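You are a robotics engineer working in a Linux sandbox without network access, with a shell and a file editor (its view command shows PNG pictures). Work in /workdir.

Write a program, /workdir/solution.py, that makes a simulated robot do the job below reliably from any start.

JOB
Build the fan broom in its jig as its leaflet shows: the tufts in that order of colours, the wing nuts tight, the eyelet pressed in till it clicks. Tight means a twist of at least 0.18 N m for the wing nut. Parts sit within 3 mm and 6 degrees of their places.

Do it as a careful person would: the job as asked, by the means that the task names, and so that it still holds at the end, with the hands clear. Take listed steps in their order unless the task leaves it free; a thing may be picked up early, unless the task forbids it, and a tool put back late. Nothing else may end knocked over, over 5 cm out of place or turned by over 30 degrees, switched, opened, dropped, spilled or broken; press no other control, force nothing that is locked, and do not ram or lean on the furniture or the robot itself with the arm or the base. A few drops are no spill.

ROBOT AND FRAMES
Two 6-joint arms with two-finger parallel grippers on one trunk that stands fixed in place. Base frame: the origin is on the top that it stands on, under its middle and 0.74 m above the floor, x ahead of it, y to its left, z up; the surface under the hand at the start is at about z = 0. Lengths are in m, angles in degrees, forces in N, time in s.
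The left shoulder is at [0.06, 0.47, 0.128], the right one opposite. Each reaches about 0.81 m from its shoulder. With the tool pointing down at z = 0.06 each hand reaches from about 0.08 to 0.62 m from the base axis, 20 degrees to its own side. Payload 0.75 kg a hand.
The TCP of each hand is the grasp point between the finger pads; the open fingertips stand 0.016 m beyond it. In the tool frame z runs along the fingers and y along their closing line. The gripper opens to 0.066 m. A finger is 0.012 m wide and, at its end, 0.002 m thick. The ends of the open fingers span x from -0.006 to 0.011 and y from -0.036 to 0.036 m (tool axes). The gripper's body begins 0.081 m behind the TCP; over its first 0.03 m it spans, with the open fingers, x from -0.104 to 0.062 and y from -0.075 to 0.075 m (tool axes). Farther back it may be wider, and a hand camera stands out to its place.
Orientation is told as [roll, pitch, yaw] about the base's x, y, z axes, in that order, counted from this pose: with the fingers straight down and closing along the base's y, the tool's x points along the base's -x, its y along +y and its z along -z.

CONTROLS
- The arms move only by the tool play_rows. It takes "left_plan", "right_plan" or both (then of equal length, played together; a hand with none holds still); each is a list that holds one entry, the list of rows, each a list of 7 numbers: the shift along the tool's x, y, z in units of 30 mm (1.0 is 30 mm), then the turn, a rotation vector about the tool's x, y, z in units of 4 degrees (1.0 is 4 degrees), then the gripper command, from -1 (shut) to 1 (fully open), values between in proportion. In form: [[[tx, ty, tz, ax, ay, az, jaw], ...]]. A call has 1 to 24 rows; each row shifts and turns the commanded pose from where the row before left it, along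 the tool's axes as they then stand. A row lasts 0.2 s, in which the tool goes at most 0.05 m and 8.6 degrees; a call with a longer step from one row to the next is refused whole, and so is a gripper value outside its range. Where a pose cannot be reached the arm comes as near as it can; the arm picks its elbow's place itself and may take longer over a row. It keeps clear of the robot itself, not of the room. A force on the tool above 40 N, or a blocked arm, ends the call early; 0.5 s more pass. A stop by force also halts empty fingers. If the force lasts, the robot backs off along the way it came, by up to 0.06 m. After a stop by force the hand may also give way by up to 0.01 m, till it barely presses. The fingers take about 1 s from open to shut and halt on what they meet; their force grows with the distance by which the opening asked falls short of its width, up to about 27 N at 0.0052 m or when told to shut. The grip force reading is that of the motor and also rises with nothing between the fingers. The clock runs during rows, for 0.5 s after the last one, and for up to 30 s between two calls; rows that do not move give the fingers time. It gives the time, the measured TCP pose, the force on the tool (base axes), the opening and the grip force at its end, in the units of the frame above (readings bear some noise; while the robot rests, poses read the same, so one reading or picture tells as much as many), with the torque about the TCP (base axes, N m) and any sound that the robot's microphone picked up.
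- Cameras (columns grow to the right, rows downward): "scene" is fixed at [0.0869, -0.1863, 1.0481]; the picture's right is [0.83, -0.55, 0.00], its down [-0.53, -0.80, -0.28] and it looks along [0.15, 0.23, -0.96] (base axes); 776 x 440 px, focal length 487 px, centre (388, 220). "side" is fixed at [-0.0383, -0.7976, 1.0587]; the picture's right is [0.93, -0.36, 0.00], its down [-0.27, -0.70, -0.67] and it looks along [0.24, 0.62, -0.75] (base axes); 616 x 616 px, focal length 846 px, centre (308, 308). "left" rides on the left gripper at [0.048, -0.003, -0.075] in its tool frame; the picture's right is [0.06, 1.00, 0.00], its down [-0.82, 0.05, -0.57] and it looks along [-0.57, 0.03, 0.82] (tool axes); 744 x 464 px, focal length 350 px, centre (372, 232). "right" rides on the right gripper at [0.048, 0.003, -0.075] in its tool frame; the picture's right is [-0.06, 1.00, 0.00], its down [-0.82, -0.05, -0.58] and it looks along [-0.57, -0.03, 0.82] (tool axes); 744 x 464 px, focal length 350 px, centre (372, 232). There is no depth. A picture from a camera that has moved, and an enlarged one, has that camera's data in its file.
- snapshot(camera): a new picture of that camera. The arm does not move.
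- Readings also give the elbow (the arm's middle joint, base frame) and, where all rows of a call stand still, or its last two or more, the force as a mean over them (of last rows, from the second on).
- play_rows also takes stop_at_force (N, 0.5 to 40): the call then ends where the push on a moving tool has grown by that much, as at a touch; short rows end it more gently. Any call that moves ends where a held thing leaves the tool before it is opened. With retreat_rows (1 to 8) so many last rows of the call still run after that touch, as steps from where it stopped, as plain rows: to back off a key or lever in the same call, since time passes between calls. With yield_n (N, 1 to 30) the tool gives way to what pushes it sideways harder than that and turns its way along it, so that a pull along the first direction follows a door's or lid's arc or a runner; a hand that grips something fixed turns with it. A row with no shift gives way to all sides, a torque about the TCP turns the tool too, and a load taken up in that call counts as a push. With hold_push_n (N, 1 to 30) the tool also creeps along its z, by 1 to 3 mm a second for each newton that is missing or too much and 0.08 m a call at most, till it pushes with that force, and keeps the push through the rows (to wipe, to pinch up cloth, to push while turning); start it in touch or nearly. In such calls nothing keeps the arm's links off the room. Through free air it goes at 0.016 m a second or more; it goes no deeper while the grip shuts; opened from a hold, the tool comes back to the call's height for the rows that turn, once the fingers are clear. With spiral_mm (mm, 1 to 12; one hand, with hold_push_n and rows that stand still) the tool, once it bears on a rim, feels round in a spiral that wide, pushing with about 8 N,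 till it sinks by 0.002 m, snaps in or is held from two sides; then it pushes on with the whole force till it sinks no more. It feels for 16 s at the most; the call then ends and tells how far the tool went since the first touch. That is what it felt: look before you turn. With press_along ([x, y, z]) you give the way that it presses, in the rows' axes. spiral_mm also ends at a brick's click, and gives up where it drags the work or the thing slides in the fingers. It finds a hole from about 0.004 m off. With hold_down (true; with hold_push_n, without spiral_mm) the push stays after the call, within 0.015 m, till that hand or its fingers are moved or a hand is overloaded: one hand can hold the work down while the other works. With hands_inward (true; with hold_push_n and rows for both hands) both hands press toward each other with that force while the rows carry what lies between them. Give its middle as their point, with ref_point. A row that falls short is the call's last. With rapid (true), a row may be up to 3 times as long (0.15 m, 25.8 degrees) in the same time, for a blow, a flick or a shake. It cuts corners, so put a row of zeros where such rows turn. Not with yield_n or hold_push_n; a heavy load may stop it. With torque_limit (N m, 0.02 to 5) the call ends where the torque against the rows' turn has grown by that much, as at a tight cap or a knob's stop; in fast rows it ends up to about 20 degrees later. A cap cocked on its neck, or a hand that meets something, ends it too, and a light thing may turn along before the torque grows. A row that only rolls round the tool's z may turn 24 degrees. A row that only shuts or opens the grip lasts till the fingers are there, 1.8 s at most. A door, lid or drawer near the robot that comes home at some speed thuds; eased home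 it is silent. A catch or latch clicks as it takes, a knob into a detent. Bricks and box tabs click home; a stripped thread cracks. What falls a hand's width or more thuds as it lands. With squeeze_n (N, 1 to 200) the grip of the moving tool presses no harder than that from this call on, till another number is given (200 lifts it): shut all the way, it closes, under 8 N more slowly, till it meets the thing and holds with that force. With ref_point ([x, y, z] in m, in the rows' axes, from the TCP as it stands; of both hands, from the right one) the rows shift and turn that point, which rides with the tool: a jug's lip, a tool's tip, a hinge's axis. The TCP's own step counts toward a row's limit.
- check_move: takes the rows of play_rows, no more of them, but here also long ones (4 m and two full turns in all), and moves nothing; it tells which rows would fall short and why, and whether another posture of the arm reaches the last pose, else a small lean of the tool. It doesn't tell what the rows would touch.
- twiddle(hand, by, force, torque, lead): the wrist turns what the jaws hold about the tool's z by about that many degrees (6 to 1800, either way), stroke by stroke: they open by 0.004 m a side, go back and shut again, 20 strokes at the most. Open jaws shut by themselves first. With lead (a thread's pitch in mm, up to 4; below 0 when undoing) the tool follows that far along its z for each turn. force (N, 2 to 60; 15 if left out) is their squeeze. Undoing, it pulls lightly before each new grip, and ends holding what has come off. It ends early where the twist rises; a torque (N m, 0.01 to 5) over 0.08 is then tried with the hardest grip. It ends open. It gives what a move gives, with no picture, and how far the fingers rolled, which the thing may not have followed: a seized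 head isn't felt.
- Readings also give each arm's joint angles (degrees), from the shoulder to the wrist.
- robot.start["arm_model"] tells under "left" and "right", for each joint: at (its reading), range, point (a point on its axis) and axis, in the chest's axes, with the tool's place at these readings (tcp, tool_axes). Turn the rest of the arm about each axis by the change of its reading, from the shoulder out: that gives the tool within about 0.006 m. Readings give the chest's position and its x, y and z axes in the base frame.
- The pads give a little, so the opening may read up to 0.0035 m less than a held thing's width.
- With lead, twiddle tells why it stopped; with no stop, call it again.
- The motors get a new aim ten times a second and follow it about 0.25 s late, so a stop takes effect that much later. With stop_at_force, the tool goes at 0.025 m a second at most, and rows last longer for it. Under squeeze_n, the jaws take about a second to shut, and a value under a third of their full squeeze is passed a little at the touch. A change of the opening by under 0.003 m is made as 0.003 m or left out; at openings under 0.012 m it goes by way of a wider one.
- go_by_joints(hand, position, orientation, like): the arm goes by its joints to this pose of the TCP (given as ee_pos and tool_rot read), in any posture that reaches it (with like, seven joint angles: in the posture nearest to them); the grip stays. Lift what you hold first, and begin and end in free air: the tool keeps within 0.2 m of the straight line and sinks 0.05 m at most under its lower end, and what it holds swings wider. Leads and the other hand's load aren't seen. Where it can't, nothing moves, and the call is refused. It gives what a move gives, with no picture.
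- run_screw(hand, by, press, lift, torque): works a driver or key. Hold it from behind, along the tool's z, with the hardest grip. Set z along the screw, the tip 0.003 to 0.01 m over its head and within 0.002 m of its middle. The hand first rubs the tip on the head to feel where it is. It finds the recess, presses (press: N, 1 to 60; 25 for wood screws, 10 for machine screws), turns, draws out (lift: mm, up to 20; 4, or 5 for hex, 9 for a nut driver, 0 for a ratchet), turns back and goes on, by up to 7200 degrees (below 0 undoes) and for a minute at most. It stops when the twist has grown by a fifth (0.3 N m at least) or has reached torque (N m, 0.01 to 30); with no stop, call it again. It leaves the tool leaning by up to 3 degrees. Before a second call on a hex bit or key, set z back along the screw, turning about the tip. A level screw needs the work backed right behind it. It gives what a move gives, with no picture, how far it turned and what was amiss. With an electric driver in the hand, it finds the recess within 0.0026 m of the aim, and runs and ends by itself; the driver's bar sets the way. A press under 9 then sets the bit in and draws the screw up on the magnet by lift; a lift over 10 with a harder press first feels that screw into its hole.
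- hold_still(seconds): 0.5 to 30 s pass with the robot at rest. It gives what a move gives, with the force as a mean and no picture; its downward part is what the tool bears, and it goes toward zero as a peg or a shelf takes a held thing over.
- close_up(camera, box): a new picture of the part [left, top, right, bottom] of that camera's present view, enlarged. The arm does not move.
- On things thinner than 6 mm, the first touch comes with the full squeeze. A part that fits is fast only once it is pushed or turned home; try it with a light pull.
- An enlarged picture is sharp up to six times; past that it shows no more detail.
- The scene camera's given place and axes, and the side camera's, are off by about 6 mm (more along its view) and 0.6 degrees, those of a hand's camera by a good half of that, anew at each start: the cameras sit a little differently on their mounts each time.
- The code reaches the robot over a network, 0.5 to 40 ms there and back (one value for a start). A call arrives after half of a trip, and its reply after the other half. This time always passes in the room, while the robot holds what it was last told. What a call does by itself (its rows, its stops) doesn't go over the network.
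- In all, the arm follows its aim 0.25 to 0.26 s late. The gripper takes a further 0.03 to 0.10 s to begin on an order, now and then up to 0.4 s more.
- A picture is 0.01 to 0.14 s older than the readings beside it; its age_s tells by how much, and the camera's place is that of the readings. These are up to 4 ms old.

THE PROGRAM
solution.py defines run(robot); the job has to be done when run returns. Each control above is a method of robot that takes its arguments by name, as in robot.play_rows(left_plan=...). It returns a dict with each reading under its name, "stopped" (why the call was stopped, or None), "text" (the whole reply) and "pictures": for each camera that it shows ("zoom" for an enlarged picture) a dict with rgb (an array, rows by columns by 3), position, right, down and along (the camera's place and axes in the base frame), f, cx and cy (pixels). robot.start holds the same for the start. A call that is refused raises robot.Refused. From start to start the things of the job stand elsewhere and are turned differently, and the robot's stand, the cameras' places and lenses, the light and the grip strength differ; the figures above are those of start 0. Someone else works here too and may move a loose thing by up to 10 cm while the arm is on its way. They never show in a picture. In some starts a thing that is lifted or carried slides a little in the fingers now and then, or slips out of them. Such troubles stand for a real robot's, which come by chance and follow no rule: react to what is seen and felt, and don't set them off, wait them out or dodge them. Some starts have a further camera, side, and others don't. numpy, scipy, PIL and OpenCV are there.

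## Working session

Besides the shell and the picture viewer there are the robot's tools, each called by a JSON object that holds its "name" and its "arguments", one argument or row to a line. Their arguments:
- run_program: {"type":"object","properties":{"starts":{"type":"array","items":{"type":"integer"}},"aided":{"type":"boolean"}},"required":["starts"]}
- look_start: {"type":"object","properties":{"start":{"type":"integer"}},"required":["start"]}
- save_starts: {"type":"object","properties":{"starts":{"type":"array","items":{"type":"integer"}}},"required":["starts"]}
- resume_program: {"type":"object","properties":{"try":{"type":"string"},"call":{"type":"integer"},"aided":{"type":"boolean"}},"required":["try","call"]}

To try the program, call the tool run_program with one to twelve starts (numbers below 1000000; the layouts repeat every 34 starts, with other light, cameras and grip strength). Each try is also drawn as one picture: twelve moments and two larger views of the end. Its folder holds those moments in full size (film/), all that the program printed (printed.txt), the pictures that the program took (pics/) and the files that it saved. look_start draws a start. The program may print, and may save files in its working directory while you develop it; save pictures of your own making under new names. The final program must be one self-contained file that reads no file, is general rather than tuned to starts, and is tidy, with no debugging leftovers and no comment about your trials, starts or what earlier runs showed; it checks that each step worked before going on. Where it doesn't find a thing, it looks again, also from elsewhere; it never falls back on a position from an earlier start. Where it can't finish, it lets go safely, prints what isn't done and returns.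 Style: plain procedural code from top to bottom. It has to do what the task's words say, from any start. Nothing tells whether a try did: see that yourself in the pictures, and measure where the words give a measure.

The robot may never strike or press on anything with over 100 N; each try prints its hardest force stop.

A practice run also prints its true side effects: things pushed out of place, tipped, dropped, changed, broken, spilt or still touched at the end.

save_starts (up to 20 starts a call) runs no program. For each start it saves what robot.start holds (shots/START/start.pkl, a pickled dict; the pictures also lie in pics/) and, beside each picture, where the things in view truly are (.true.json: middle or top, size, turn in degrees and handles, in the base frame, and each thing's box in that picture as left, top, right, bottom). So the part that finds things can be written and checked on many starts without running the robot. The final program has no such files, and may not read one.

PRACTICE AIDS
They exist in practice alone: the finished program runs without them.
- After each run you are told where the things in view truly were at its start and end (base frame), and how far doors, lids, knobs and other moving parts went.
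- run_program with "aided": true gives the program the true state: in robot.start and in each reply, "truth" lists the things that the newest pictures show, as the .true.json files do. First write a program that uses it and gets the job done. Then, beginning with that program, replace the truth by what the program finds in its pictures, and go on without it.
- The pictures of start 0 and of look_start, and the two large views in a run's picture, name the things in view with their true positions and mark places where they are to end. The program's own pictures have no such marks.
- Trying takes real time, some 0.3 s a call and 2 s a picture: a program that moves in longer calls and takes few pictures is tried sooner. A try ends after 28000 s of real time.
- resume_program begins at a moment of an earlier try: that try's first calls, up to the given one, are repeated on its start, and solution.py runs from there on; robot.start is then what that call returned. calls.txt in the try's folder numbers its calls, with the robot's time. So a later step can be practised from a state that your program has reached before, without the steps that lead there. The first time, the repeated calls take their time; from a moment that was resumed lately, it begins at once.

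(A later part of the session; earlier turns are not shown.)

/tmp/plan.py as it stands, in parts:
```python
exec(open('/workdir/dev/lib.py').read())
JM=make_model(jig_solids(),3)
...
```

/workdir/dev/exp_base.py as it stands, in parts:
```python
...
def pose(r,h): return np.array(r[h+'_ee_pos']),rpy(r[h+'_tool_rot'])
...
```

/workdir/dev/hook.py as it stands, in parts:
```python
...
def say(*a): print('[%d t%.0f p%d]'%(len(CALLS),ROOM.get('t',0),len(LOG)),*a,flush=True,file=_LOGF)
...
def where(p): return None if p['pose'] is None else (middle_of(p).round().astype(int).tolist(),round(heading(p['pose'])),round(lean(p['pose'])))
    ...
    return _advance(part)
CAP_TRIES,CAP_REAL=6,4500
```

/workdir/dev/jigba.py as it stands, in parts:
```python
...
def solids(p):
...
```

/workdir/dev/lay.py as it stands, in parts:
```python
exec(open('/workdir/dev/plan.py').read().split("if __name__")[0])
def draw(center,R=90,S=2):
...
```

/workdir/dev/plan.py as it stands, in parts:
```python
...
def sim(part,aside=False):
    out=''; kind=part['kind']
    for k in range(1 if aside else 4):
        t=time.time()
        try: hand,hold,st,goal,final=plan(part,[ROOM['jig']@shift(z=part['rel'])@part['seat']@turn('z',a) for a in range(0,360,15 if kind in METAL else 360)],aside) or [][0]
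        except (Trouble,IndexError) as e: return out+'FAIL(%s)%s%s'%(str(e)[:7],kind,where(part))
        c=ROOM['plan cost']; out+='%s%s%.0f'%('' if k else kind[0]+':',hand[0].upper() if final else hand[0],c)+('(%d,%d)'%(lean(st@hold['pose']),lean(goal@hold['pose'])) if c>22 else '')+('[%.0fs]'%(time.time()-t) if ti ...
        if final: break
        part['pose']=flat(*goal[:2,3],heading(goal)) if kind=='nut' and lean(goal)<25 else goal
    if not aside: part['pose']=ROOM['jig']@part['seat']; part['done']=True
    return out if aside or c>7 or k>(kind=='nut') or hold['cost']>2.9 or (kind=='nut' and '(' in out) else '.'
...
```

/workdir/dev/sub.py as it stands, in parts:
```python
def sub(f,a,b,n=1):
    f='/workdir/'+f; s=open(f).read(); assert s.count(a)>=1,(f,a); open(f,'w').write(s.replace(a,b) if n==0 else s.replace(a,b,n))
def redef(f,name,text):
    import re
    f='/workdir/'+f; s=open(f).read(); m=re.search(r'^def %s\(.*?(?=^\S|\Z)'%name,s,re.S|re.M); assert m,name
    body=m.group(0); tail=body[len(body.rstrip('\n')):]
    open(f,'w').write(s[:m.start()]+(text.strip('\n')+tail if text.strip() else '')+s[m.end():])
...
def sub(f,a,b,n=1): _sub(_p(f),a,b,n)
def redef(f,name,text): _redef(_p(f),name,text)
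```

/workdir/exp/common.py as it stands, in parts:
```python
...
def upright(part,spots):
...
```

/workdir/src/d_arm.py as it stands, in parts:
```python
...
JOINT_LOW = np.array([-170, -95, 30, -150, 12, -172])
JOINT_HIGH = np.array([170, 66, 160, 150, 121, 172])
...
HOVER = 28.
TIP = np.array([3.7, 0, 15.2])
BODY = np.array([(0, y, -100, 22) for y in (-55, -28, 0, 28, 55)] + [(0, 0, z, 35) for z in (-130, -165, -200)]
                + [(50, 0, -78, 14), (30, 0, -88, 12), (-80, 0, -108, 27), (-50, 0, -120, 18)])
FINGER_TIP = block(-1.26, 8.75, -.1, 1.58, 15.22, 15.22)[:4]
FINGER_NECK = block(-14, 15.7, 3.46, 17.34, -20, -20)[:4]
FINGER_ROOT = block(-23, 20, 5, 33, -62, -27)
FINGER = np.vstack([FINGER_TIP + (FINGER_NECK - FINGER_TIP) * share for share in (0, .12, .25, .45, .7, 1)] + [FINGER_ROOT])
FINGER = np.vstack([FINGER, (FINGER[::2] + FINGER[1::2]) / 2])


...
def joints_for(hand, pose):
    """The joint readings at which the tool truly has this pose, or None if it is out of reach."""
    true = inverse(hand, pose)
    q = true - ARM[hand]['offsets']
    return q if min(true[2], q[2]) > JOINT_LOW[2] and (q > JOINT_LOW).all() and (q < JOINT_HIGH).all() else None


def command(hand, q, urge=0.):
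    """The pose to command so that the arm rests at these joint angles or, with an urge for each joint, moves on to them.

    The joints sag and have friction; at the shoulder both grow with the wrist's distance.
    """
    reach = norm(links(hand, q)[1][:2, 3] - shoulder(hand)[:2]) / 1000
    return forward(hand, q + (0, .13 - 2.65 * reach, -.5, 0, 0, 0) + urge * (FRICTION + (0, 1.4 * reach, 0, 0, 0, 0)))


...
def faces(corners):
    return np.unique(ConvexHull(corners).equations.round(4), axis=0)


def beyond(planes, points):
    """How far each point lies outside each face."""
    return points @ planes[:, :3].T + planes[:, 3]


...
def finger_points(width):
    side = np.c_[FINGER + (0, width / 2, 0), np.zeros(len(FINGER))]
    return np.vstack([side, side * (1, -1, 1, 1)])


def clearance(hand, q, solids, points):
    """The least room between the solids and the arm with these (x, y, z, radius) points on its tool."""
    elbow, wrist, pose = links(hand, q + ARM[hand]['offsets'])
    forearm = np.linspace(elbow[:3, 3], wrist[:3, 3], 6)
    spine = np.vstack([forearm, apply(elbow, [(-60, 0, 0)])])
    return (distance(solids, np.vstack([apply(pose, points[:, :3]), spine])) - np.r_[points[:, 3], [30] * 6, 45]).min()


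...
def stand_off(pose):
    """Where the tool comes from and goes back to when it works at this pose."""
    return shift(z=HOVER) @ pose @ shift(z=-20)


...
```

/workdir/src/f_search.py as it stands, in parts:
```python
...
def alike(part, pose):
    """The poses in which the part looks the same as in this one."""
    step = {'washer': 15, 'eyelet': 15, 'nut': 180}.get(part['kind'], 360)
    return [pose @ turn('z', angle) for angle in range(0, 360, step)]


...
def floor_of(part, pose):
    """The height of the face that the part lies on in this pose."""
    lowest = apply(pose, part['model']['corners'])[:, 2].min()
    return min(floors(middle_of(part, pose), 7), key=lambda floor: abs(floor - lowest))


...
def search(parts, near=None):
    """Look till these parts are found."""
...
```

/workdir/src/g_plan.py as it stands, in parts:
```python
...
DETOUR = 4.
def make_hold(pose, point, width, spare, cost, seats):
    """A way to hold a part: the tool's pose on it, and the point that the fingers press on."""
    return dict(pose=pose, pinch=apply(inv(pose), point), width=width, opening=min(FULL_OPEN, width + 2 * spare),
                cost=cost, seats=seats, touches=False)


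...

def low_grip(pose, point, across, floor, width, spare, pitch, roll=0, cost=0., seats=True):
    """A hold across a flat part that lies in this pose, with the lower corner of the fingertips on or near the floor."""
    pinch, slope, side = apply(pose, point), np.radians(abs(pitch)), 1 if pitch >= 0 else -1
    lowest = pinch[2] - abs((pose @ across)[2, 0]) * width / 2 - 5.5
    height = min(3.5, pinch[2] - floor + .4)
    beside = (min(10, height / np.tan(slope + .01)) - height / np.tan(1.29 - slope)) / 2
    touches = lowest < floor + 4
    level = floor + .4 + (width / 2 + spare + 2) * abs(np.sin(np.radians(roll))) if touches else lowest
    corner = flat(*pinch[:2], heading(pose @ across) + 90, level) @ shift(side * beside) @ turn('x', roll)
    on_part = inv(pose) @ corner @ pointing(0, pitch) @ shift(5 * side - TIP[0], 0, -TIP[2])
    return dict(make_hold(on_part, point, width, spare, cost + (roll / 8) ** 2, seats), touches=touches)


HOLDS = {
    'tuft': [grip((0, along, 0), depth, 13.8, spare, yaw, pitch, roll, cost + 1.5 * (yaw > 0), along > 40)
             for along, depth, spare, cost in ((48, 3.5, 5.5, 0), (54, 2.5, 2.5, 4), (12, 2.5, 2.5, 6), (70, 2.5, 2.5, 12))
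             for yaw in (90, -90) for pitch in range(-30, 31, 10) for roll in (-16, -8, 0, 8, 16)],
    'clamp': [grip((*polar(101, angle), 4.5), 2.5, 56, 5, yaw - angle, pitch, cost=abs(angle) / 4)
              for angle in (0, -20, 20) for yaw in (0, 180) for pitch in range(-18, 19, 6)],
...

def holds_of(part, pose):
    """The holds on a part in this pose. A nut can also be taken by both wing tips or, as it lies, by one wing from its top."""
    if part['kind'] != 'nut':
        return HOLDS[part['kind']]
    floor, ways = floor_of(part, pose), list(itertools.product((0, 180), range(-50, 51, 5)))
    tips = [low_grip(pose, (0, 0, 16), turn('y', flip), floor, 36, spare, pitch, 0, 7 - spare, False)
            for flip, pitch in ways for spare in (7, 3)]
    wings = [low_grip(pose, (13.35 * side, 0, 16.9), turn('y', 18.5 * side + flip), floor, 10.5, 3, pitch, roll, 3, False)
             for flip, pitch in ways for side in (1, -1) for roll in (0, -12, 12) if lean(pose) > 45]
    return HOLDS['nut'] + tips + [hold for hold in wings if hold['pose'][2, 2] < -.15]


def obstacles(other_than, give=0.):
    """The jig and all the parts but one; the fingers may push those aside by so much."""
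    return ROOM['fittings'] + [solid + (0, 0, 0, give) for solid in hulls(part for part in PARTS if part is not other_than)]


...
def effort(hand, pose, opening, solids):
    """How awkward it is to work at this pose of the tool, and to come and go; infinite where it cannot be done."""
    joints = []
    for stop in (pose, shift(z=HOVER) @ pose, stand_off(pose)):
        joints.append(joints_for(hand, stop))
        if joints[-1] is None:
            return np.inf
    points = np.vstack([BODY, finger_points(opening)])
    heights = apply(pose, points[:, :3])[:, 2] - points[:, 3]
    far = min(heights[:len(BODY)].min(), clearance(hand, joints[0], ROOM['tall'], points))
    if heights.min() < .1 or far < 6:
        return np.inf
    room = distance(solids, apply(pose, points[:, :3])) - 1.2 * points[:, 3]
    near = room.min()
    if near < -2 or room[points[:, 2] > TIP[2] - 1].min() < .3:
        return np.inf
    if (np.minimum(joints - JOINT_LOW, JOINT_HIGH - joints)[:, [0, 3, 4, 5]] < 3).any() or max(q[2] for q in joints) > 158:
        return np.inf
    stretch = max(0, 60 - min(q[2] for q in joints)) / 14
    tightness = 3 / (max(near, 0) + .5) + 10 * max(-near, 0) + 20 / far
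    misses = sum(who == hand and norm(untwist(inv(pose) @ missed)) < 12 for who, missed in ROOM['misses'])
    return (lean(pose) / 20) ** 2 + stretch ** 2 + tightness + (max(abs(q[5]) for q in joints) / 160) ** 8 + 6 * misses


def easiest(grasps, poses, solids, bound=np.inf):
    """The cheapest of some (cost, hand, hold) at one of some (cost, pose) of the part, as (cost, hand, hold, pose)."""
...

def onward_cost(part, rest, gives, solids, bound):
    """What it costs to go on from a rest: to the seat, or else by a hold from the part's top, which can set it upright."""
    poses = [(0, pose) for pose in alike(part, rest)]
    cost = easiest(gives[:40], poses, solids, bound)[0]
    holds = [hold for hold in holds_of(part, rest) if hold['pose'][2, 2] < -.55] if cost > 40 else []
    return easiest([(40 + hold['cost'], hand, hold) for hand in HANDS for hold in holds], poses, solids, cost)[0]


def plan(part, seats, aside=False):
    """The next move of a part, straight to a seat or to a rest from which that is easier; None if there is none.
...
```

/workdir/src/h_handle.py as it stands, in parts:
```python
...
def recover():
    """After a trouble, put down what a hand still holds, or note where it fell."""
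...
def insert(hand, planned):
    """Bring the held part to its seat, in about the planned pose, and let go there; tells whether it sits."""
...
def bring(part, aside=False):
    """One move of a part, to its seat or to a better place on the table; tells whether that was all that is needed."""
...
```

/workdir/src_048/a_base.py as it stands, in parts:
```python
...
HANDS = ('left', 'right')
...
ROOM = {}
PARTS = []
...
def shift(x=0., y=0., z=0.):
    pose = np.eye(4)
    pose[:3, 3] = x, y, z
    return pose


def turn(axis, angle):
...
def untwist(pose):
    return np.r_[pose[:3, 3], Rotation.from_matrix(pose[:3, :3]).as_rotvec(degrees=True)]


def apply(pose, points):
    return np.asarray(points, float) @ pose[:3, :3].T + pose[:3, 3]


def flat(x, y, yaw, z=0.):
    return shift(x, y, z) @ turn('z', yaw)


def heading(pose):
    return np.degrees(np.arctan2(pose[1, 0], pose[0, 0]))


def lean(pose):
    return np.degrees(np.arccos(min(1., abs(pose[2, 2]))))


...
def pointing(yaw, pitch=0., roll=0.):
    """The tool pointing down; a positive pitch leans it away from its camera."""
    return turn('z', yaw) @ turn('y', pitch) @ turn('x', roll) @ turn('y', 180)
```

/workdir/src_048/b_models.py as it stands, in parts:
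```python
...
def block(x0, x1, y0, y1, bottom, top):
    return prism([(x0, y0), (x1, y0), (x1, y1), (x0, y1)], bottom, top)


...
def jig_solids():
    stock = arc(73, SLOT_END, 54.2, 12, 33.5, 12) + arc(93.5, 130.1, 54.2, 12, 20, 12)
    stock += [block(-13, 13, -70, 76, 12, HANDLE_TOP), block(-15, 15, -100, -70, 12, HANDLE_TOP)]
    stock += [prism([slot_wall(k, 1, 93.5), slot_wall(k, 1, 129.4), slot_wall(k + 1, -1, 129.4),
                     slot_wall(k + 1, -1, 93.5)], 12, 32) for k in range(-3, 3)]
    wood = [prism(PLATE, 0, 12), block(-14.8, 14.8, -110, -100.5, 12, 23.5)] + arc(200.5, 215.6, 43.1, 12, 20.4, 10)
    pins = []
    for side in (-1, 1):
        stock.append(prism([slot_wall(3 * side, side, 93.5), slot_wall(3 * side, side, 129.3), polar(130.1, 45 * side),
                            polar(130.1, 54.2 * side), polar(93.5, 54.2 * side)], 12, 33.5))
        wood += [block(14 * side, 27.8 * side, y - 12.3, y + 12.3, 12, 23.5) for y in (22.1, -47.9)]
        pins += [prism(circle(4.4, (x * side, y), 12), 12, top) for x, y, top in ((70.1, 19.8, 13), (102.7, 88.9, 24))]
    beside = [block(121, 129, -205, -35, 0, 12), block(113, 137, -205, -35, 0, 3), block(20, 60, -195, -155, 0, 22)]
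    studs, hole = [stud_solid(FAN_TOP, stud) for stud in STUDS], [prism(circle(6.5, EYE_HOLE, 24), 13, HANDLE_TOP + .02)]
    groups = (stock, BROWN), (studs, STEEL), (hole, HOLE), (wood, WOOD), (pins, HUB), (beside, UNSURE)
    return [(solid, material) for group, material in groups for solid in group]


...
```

View /workdir/viz/blk.png

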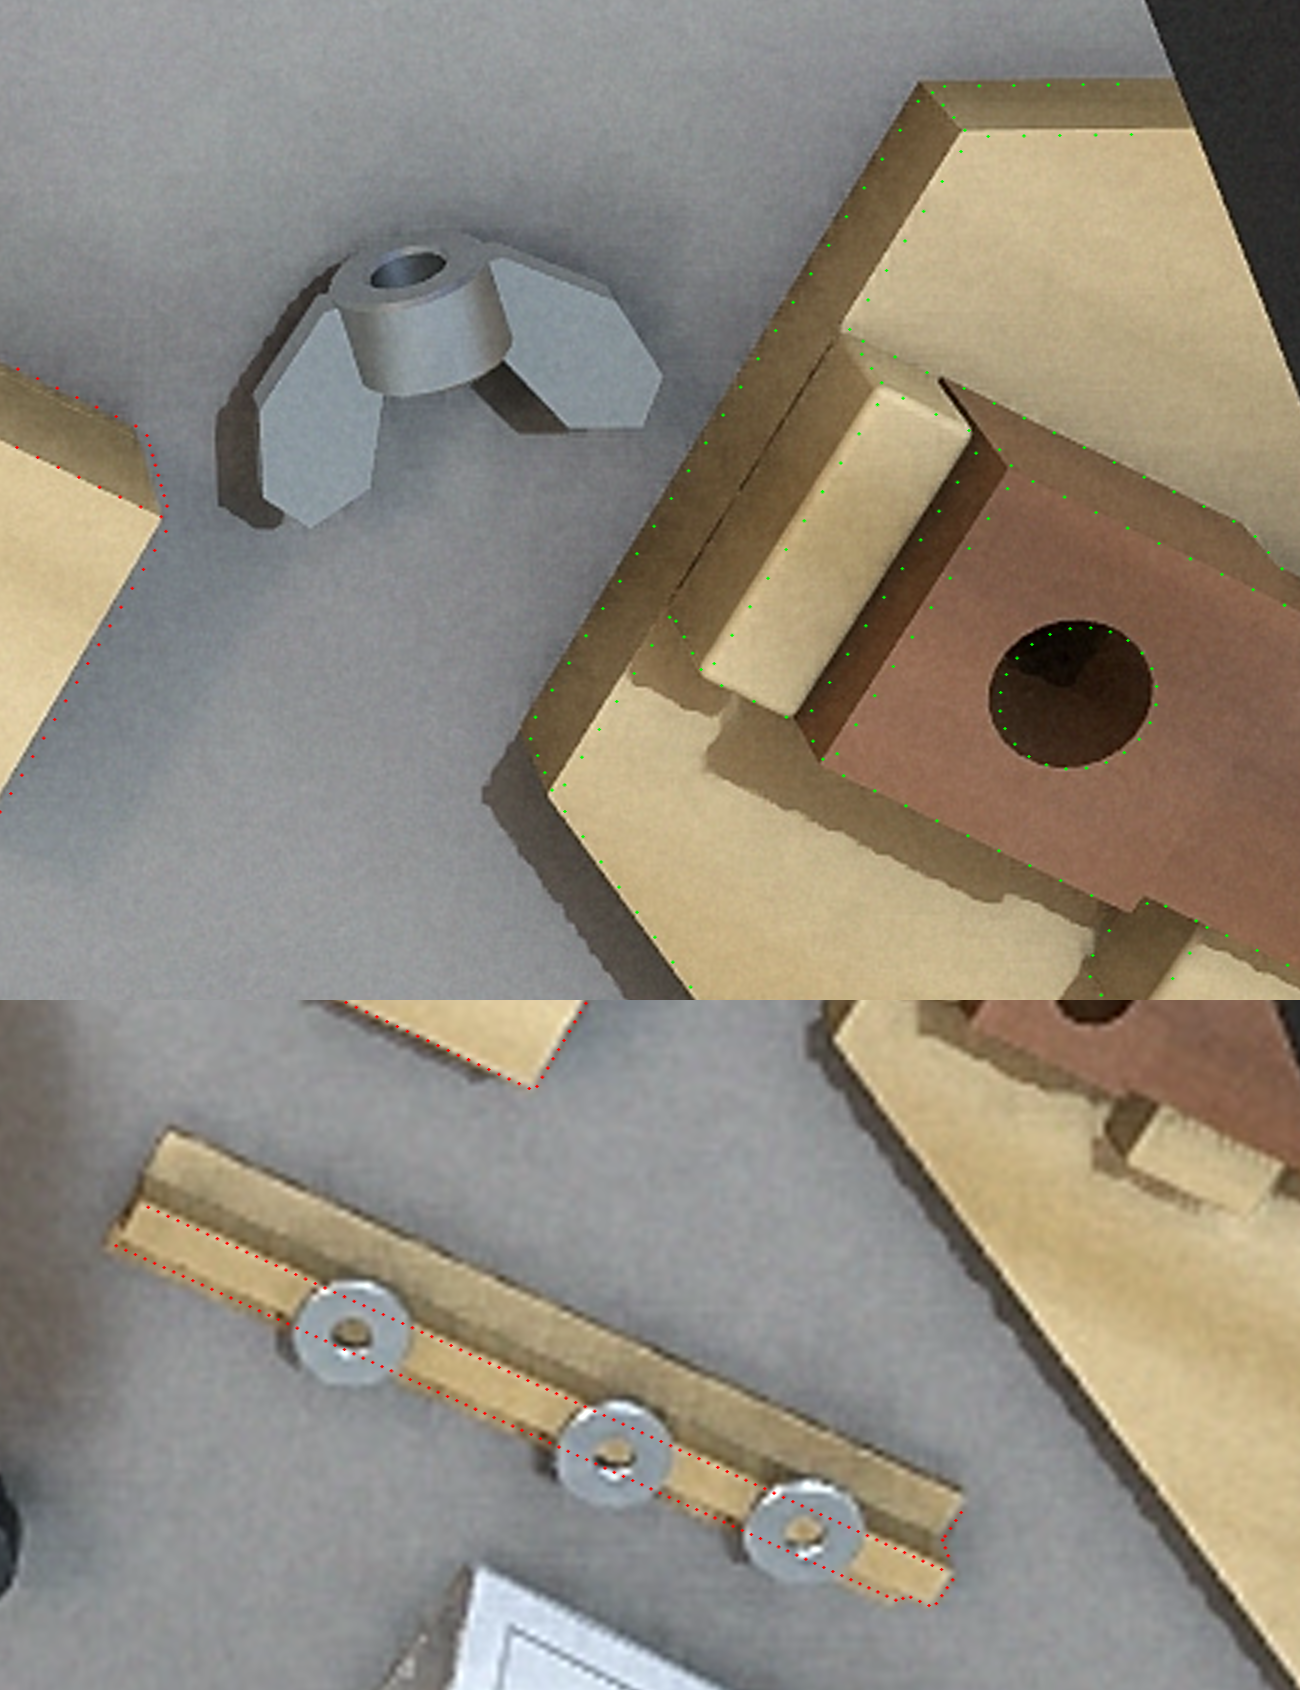

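```bash
cd /workdir; cp -r src src_049; (cd dev; (timeout 550 python3 plan.py 1 6 8 9 10 11 > /tmp/old1.txt &  timeout 550 python3 plan.py 14 19 21 27 29 32 > /tmp/old2.txt; wait)); cat /tmp/old1.txt /tmp/old2.txt; cat dev/sub.py
```

```text
1 | . . . . . . . . . . . n:r51(14,14)[41s]l17[16s]L2 . n:r28(30,45)*R1 .
6 t:l9 n:l20w | . . . . . . . . . . . . . . .
8 t:l7 | . . . . . . . . . . . n:l24(46,42)[18s]wR1 . . .
9 n:l19 | . . . . . . . . . . . . . . .
10 t:l6 | . . . . . . . . . . . n:r22(29,51)wR3 . . .
11 n:l20[16s]w | . . . . . . . . . . . . . . .
14 t:l8 | . . . . . . . . . . . . . n:r22(32,47)wR1 .
19 | . . . . . . . c:r8L3 . . . n:l24(30,46)[17s]wL1 . . .
21 t:l6 | . . . . . . t:l10R5 . . . . . . . .
27 t:l6 t:l13* | . . . . . . . . . . . . . . .
29 n:l20[16s]w | . . . . . . . c:r6L1 w:R12 w:R7 . n:r23(50,38)wL1 . . .
32 t:l6 n:r29(32,47)w | . . . . . . . . . . . . . . .
def sub(f,a,b,n=1):
    f='/workdir/'+f; s=open(f).read(); assert s.count(a)>=1,(f,a); open(f,'w').write(s.replace(a,b) if n==0 else s.replace(a,b,n))
def redef(f,name,text):
    import re
    f='/workdir/'+f; s=open(f).read(); m=re.search(r'^def %s\(.*?(?=^\S|\Z)'%name,s,re.S|re.M); assert m,name
    body=m.group(0); tail=body[len(body.rstrip('\n')):]
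    open(f,'w').write(s[:m.start()]+(text.strip('\n')+tail if text.strip() else '')+s[m.end():])
_sub,_redef=sub,redef
def _p(f): return f if '/' in f else 'src/%s.py'%f
def sub(f,a,b,n=1): _sub(_p(f),a,b,n)
def redef(f,name,text): _redef(_p(f),name,text)
```

```bash
cd /workdir; cat > /tmp/e1.py <<'EOF'
import sys; sys.path.insert(0,'/workdir/dev')
from sub import sub, redef
sub('b_models',"block(20, 60, -195, -155, 0, 22)","block(25, 65, -195, -155, 0, 18)")
sub('d_arm',"""FINGER = np.vstack([FINGER_TIP + (FINGER_NECK - FINGER_TIP) * share for share in (0, .12, .25, .45, .7, 1)] + [FINGER_ROOT])
FINGER = np.vstack([FINGER, (FINGER[::2] + FINGER[1::2]) / 2])
""","""FINGER = np.vstack([FINGER_TIP + (FINGER_NECK - FINGER_TIP) * share for share in np.linspace(0, 1, 12) ** 1.3] + [FINGER_ROOT])
FINGER = np.vstack(np.linspace(FINGER[::2], FINGER[1::2], 5))
""")
redef('d_arm','distance','''
def gaps(solids, points):
    """About how far each point is from each of some convex solids, given by their faces."""
    firsts = np.cumsum([0] + [len(solid) for solid in solids[:-1]])
    return np.maximum.reduceat(beyond(np.vstack(solids), points), firsts, axis=1)


def distance(solids, points):
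    return gaps(solids, points).min(1)
''')
redef('g_plan','holds_of','''
def hub_grip(pose, spare, yaw, pitch, roll):
    """A hold along the axis of a nut that lies in this pose, with one finger between its wings."""
    over_hub = flat(*apply(pose, (0, 0, 7))[:2], heading(pose) + yaw, apply(pose, (0, 0, 5.5))[2])
    on_part = inv(pose) @ over_hub @ pointing(0, pitch, roll) @ shift(-TIP[0], 0, -TIP[2])
    return make_hold(on_part, (0, 0, 5.5), 11, spare, 6 - spare + (roll / 8) ** 2, False)


def holds_of(part, pose):
    """The holds on a part in this pose. A nut can also be taken by both wing tips or, as it lies, by the ends of its hub."""
    if part['kind'] != 'nut':
        return HOLDS[part['kind']]
    floor = floor_of(part, pose)
    tips = [low_grip(pose, (0, 0, 16), turn('y', flip), floor, 36, spare, pitch, 7 - spare, False)
            for flip in (0, 180) for pitch in range(-50, 51, 5) for spare in (7, 3)]
    hubs = [hub_grip(pose, *way) for way in itertools.product((4.5, 3), (0, 180), (-16, -8, 0, 8, 16), (-10, 0, 10))]
    return HOLDS['nut'] + tips + hubs * int(lean(pose) > 45)
''')
redef('g_plan','low_grip','''
def low_grip(pose, point, across, floor, width, spare, pitch, cost=0., seats=True):
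    """A hold across a flat part that lies in this pose, with the lower corner of the fingertips on or near the floor."""
    pinch, slope, side = apply(pose, point), np.radians(abs(pitch)), 1 if pitch >= 0 else -1
    lowest = pinch[2] - abs((pose @ across)[2, 0]) * width / 2 - 5.5
    height = min(3.5, pinch[2] - floor + .4)
    beside = (min(10, height / np.tan(slope + .01)) - height / np.tan(1.29 - slope)) / 2
    touches = lowest < floor + 4
    corner = flat(*pinch[:2], heading(pose @ across) + 90, floor + .4 if touches else lowest) @ shift(side * beside)
    on_part = inv(pose) @ corner @ pointing(0, pitch) @ shift(5 * side - TIP[0], 0, -TIP[2])
    return dict(make_hold(on_part, point, width, spare, cost, seats), touches=touches)
''')
sub('g_plan',"""    room = distance(solids, apply(pose, points[:, :3])) - 1.2 * points[:, 3]
""","""    close = gaps(solids, apply(pose, BODY[:, :3] * np.linspace(0, 1, len(BODY))[:, None] ** 0)).min(0)
    room = distance(solids, apply(pose, points[:, :3])) - 1.2 * points[:, 3]
""") if 0 else None
redef('g_plan','effort','''
def room_at(pose, opening, solids):
    """The least room about the gripper in this pose; a fingertip that would land on something leaves none at all."""
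    body = distance(solids, apply(pose, BODY[:, :3])) - 1.2 * BODY[:, 3]
    points, away = finger_points(opening)[:, :3], gaps(solids, apply(pose, [(0, 0, -20)]))[0]
    fingers = distance([solid for solid, gap in zip(solids, away) if gap < away.min() + 60], apply(pose, points))
    return min(body.min(), fingers.min()) if fingers[points[:, 2] > TIP[2] - 1].min() > .3 else -np.inf


def effort(hand, pose, opening, solids):
    """How awkward it is to work at this pose of the tool, and to come and go; infinite where it cannot be done."""
    joints = []
    for stop in (pose, shift(z=HOVER) @ pose, stand_off(pose)):
        joints.append(joints_for(hand, stop))
        if joints[-1] is None:
            return np.inf
    if (np.minimum(joints - JOINT_LOW, JOINT_HIGH - joints)[:, [0, 3, 4, 5]] < 3).any() or max(q[2] for q in joints) > 158:
        return np.inf
    points = np.vstack([BODY, finger_points(opening)])
    heights = apply(pose, points[:, :3])[:, 2] - points[:, 3]
    near = room_at(pose, opening, solids) if heights.min() > .1 else -np.inf
    far = min(heights[:len(BODY)].min(), clearance(hand, joints[0], ROOM['tall'], points)) if near > -2 else 0
    if far < 6:
        return np.inf
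    stretch = max(0, 60 - min(q[2] for q in joints)) / 14
    tightness = 36 / (max(near, 0) + 1.5) ** 2 + 10 * max(-near, 0) + 20 / far
    misses = sum(np.exp(-norm(untwist(inv(pose) @ missed)) / 30) for who, missed in ROOM['misses'] if who == hand)
    return (lean(pose) / 20) ** 2 + stretch ** 2 + tightness + (max(abs(q[5]) for q in joints) / 160) ** 8 + 8 * misses
''')
redef('g_plan','onward_cost','''
def onward_cost(part, rest, gives, solids, bound):
    """What it costs to go on from a rest: to the seat, or else by a hold from the part's top, which can set it upright."""
    poses, later = [(0, pose) for pose in alike(part, rest)], gives[0][0] + 3 * DETOUR
    cost = easiest(gives[:40], poses, solids, bound)[0]
    holds = [hold for hold in holds_of(part, rest) if hold['pose'][2, 2] < -.55] if cost > later else []
    return easiest([(later + hold['cost'], hand, hold) for hand in HANDS for hold in holds], poses, solids, cost)[0]
''')
sub('dev/plan.py',"('w' if hold['width']==10.5 else","('h' if hold['width']==11 else")
EOF
python3 /tmp/e1.py; cd dev; (timeout 550 python3 plan.py 1 6 8 9 10 11 > /tmp/new1.txt &  timeout 550 python3 plan.py 14 19 21 27 29 32 > /tmp/new2.txt; wait); cat /tmp/new1.txt /tmp/new2.txt
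```

```text
1 | . . . . . . . . w:R9 . . n:r23(14,14)[15s]l17L2 . n:r24(7,7)[22s]hl16[17s]R1 .
6 t:l9 n:l23(0,0)h | . . . . . . . . . . . . . . .
8 t:l7 | . . . . . . . . . . . n:l22l16R1 n:r22(0,0)hr16R1 . .
9 n:l19 | . . . . . . . . . . . . . n:r22(35,45)[17s]R1 .
10 t:l6 | . . . . . . . . . . . n:r24(0,0)hl18R3 . . .
11 n:l22(0,0)h | . . . . . . . . . . . . . n:r22r16R1 .
14 t:l12* | . . . . . . . . . . . . . n:r23(0,0)[17s]hr16R1 .
19 t:l6 | . . . . . . . c:r9L3 . . . n:r23(0,0)hl16L1 . . .
21 t:l7 | . . . . . . t:l10R6 . . . . n:r21r17R2 . n:r24(15,15)hr16R1 .
27 t:l6 t:l16* | . . . . . . . . . . . . n:r23(0,0)hr16R1 . .
29 n:l20 | . . . . . . . c:r7L2 w:R14 w:R9 . n:r24(14,14)l17L1 . . .
32 t:l7 n:r24(0,0)h | . . . . . . . . . . . . . n:r23(0,0)hr16R1 .
```

```bash
cd /workdir; sed -i 's/CAP_TRIES,CAP_REAL=6,4500/CAP_TRIES,CAP_REAL=6,7500/' dev/hook.py; cat dev/build.py; cat exp/drop.py; cat > exp/hem.py <<'EOF'
def build():
    search(PARTS)
    nuts=[p for p in PARTS if p['kind']=='nut' and p['pose'] is not None]
    gap=lambda p:distance(obstacles(p),apply(p['pose'],p['model']['corners'])).min()
    for part in sorted(nuts,key=gap)[:2]:
        if gap(part)>20: continue
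        say('HEMMED',gap(part),where(part))
        for k in range(6):
            try:
                recover()
                if part['pose'] is not None and lean(part['pose'])<20: say('UPRIGHT after',k); break
                bring(part,True)
            except Trouble as e: say('TROUBLE',e)
    return 'test'
EOF
python3 dev/build.py exp/hem.py
```

```text
import sys,glob
# usage: build.py final | build.py dev | build.py EXPFILE
src=''.join(open(f).read() for f in sorted(glob.glob('/workdir/src/[a-z]_*.py')))
a=sys.argv[1]
if a!='final':
    src+=open('/workdir/dev/hook.py').read()
    if a!='dev': src+=open(a).read()
    src+='''
_run=run
def run(robot):
    try: _run(robot)
    except Cap: print('capped')
    finally: dump()
'''
open('/workdir/solution.py','w').write(src.rstrip('\n')+'\n')
compile(src,'solution.py','exec'); print('built',src.count('\n'),'lines')

# deliberate drops over the jig
import random
def drop_test(part,places,n):
    rnd=random.Random(START*7+len(CALLS))
    _ins=insert
    st=dict(n=0)
    def fake(hand,planned):
        if st['n']>=n: return _ins(hand,planned)
        st['n']+=1; arm=ARM[hand]
        for _ in range(200):
            x,y=places(rnd); yaw=rnd.uniform(-60,60)
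            m=middle_of(part,tool(hand)@arm['held']); tgt=apply(ROOM['jig'],(x,y,rnd.uniform(70,90)))
            g=shift(*tgt)@turn('z',yaw)@shift(*-m)@tool(hand)
            if joints_for(hand,g) is not None and is_free(hand,g,8): break
        else: say('no drop place'); return _ins(hand,planned)
        travel(hand,g); jaws(hand,FULL_OPEN); call('hold_still',seconds=1.5); call('snapshot',camera='scene')
        say('DROPPED TROUBLE drop',st['n'],round(x),round(y))
        raise Trouble('dropped')
    globals()['insert']=fake
    r=keep_trying(4*n+4,lambda: bring(part))
    globals()['insert']=_ins
    say('DROPTEST',name(part),r,st['n'])
    return r
_adv2=advance
def advance(part):
    i=[q is part for q in PARTS].index(True)
    if i in DROPS and not part['done']:
        places,n=DROPS.pop(i)
        r=drop_test(part,places,n)
        if r: raise Cap()
        if not DROPS and START in DROPPERS: raise Cap()
        return True
    return _adv2(part)
fan=lambda r:(r.uniform(-90,90),r.uniform(100,220))
mid=lambda r:(r.uniform(-100,100),r.uniform(-40,140))
DROPPERS=(4,9,18,27,31)
DROPS={7:(mid,1),8:(mid,2),10:(mid,3),11:(mid,3)} if START in DROPPERS else {}
_build=build
def build():
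    r=_build()
    if not r:
        for nut in seated('nut'):
            say('SECOND PASS'); say('again',tighten(nut))
    return r
CAP_REAL=5000
built 2401 lines
```

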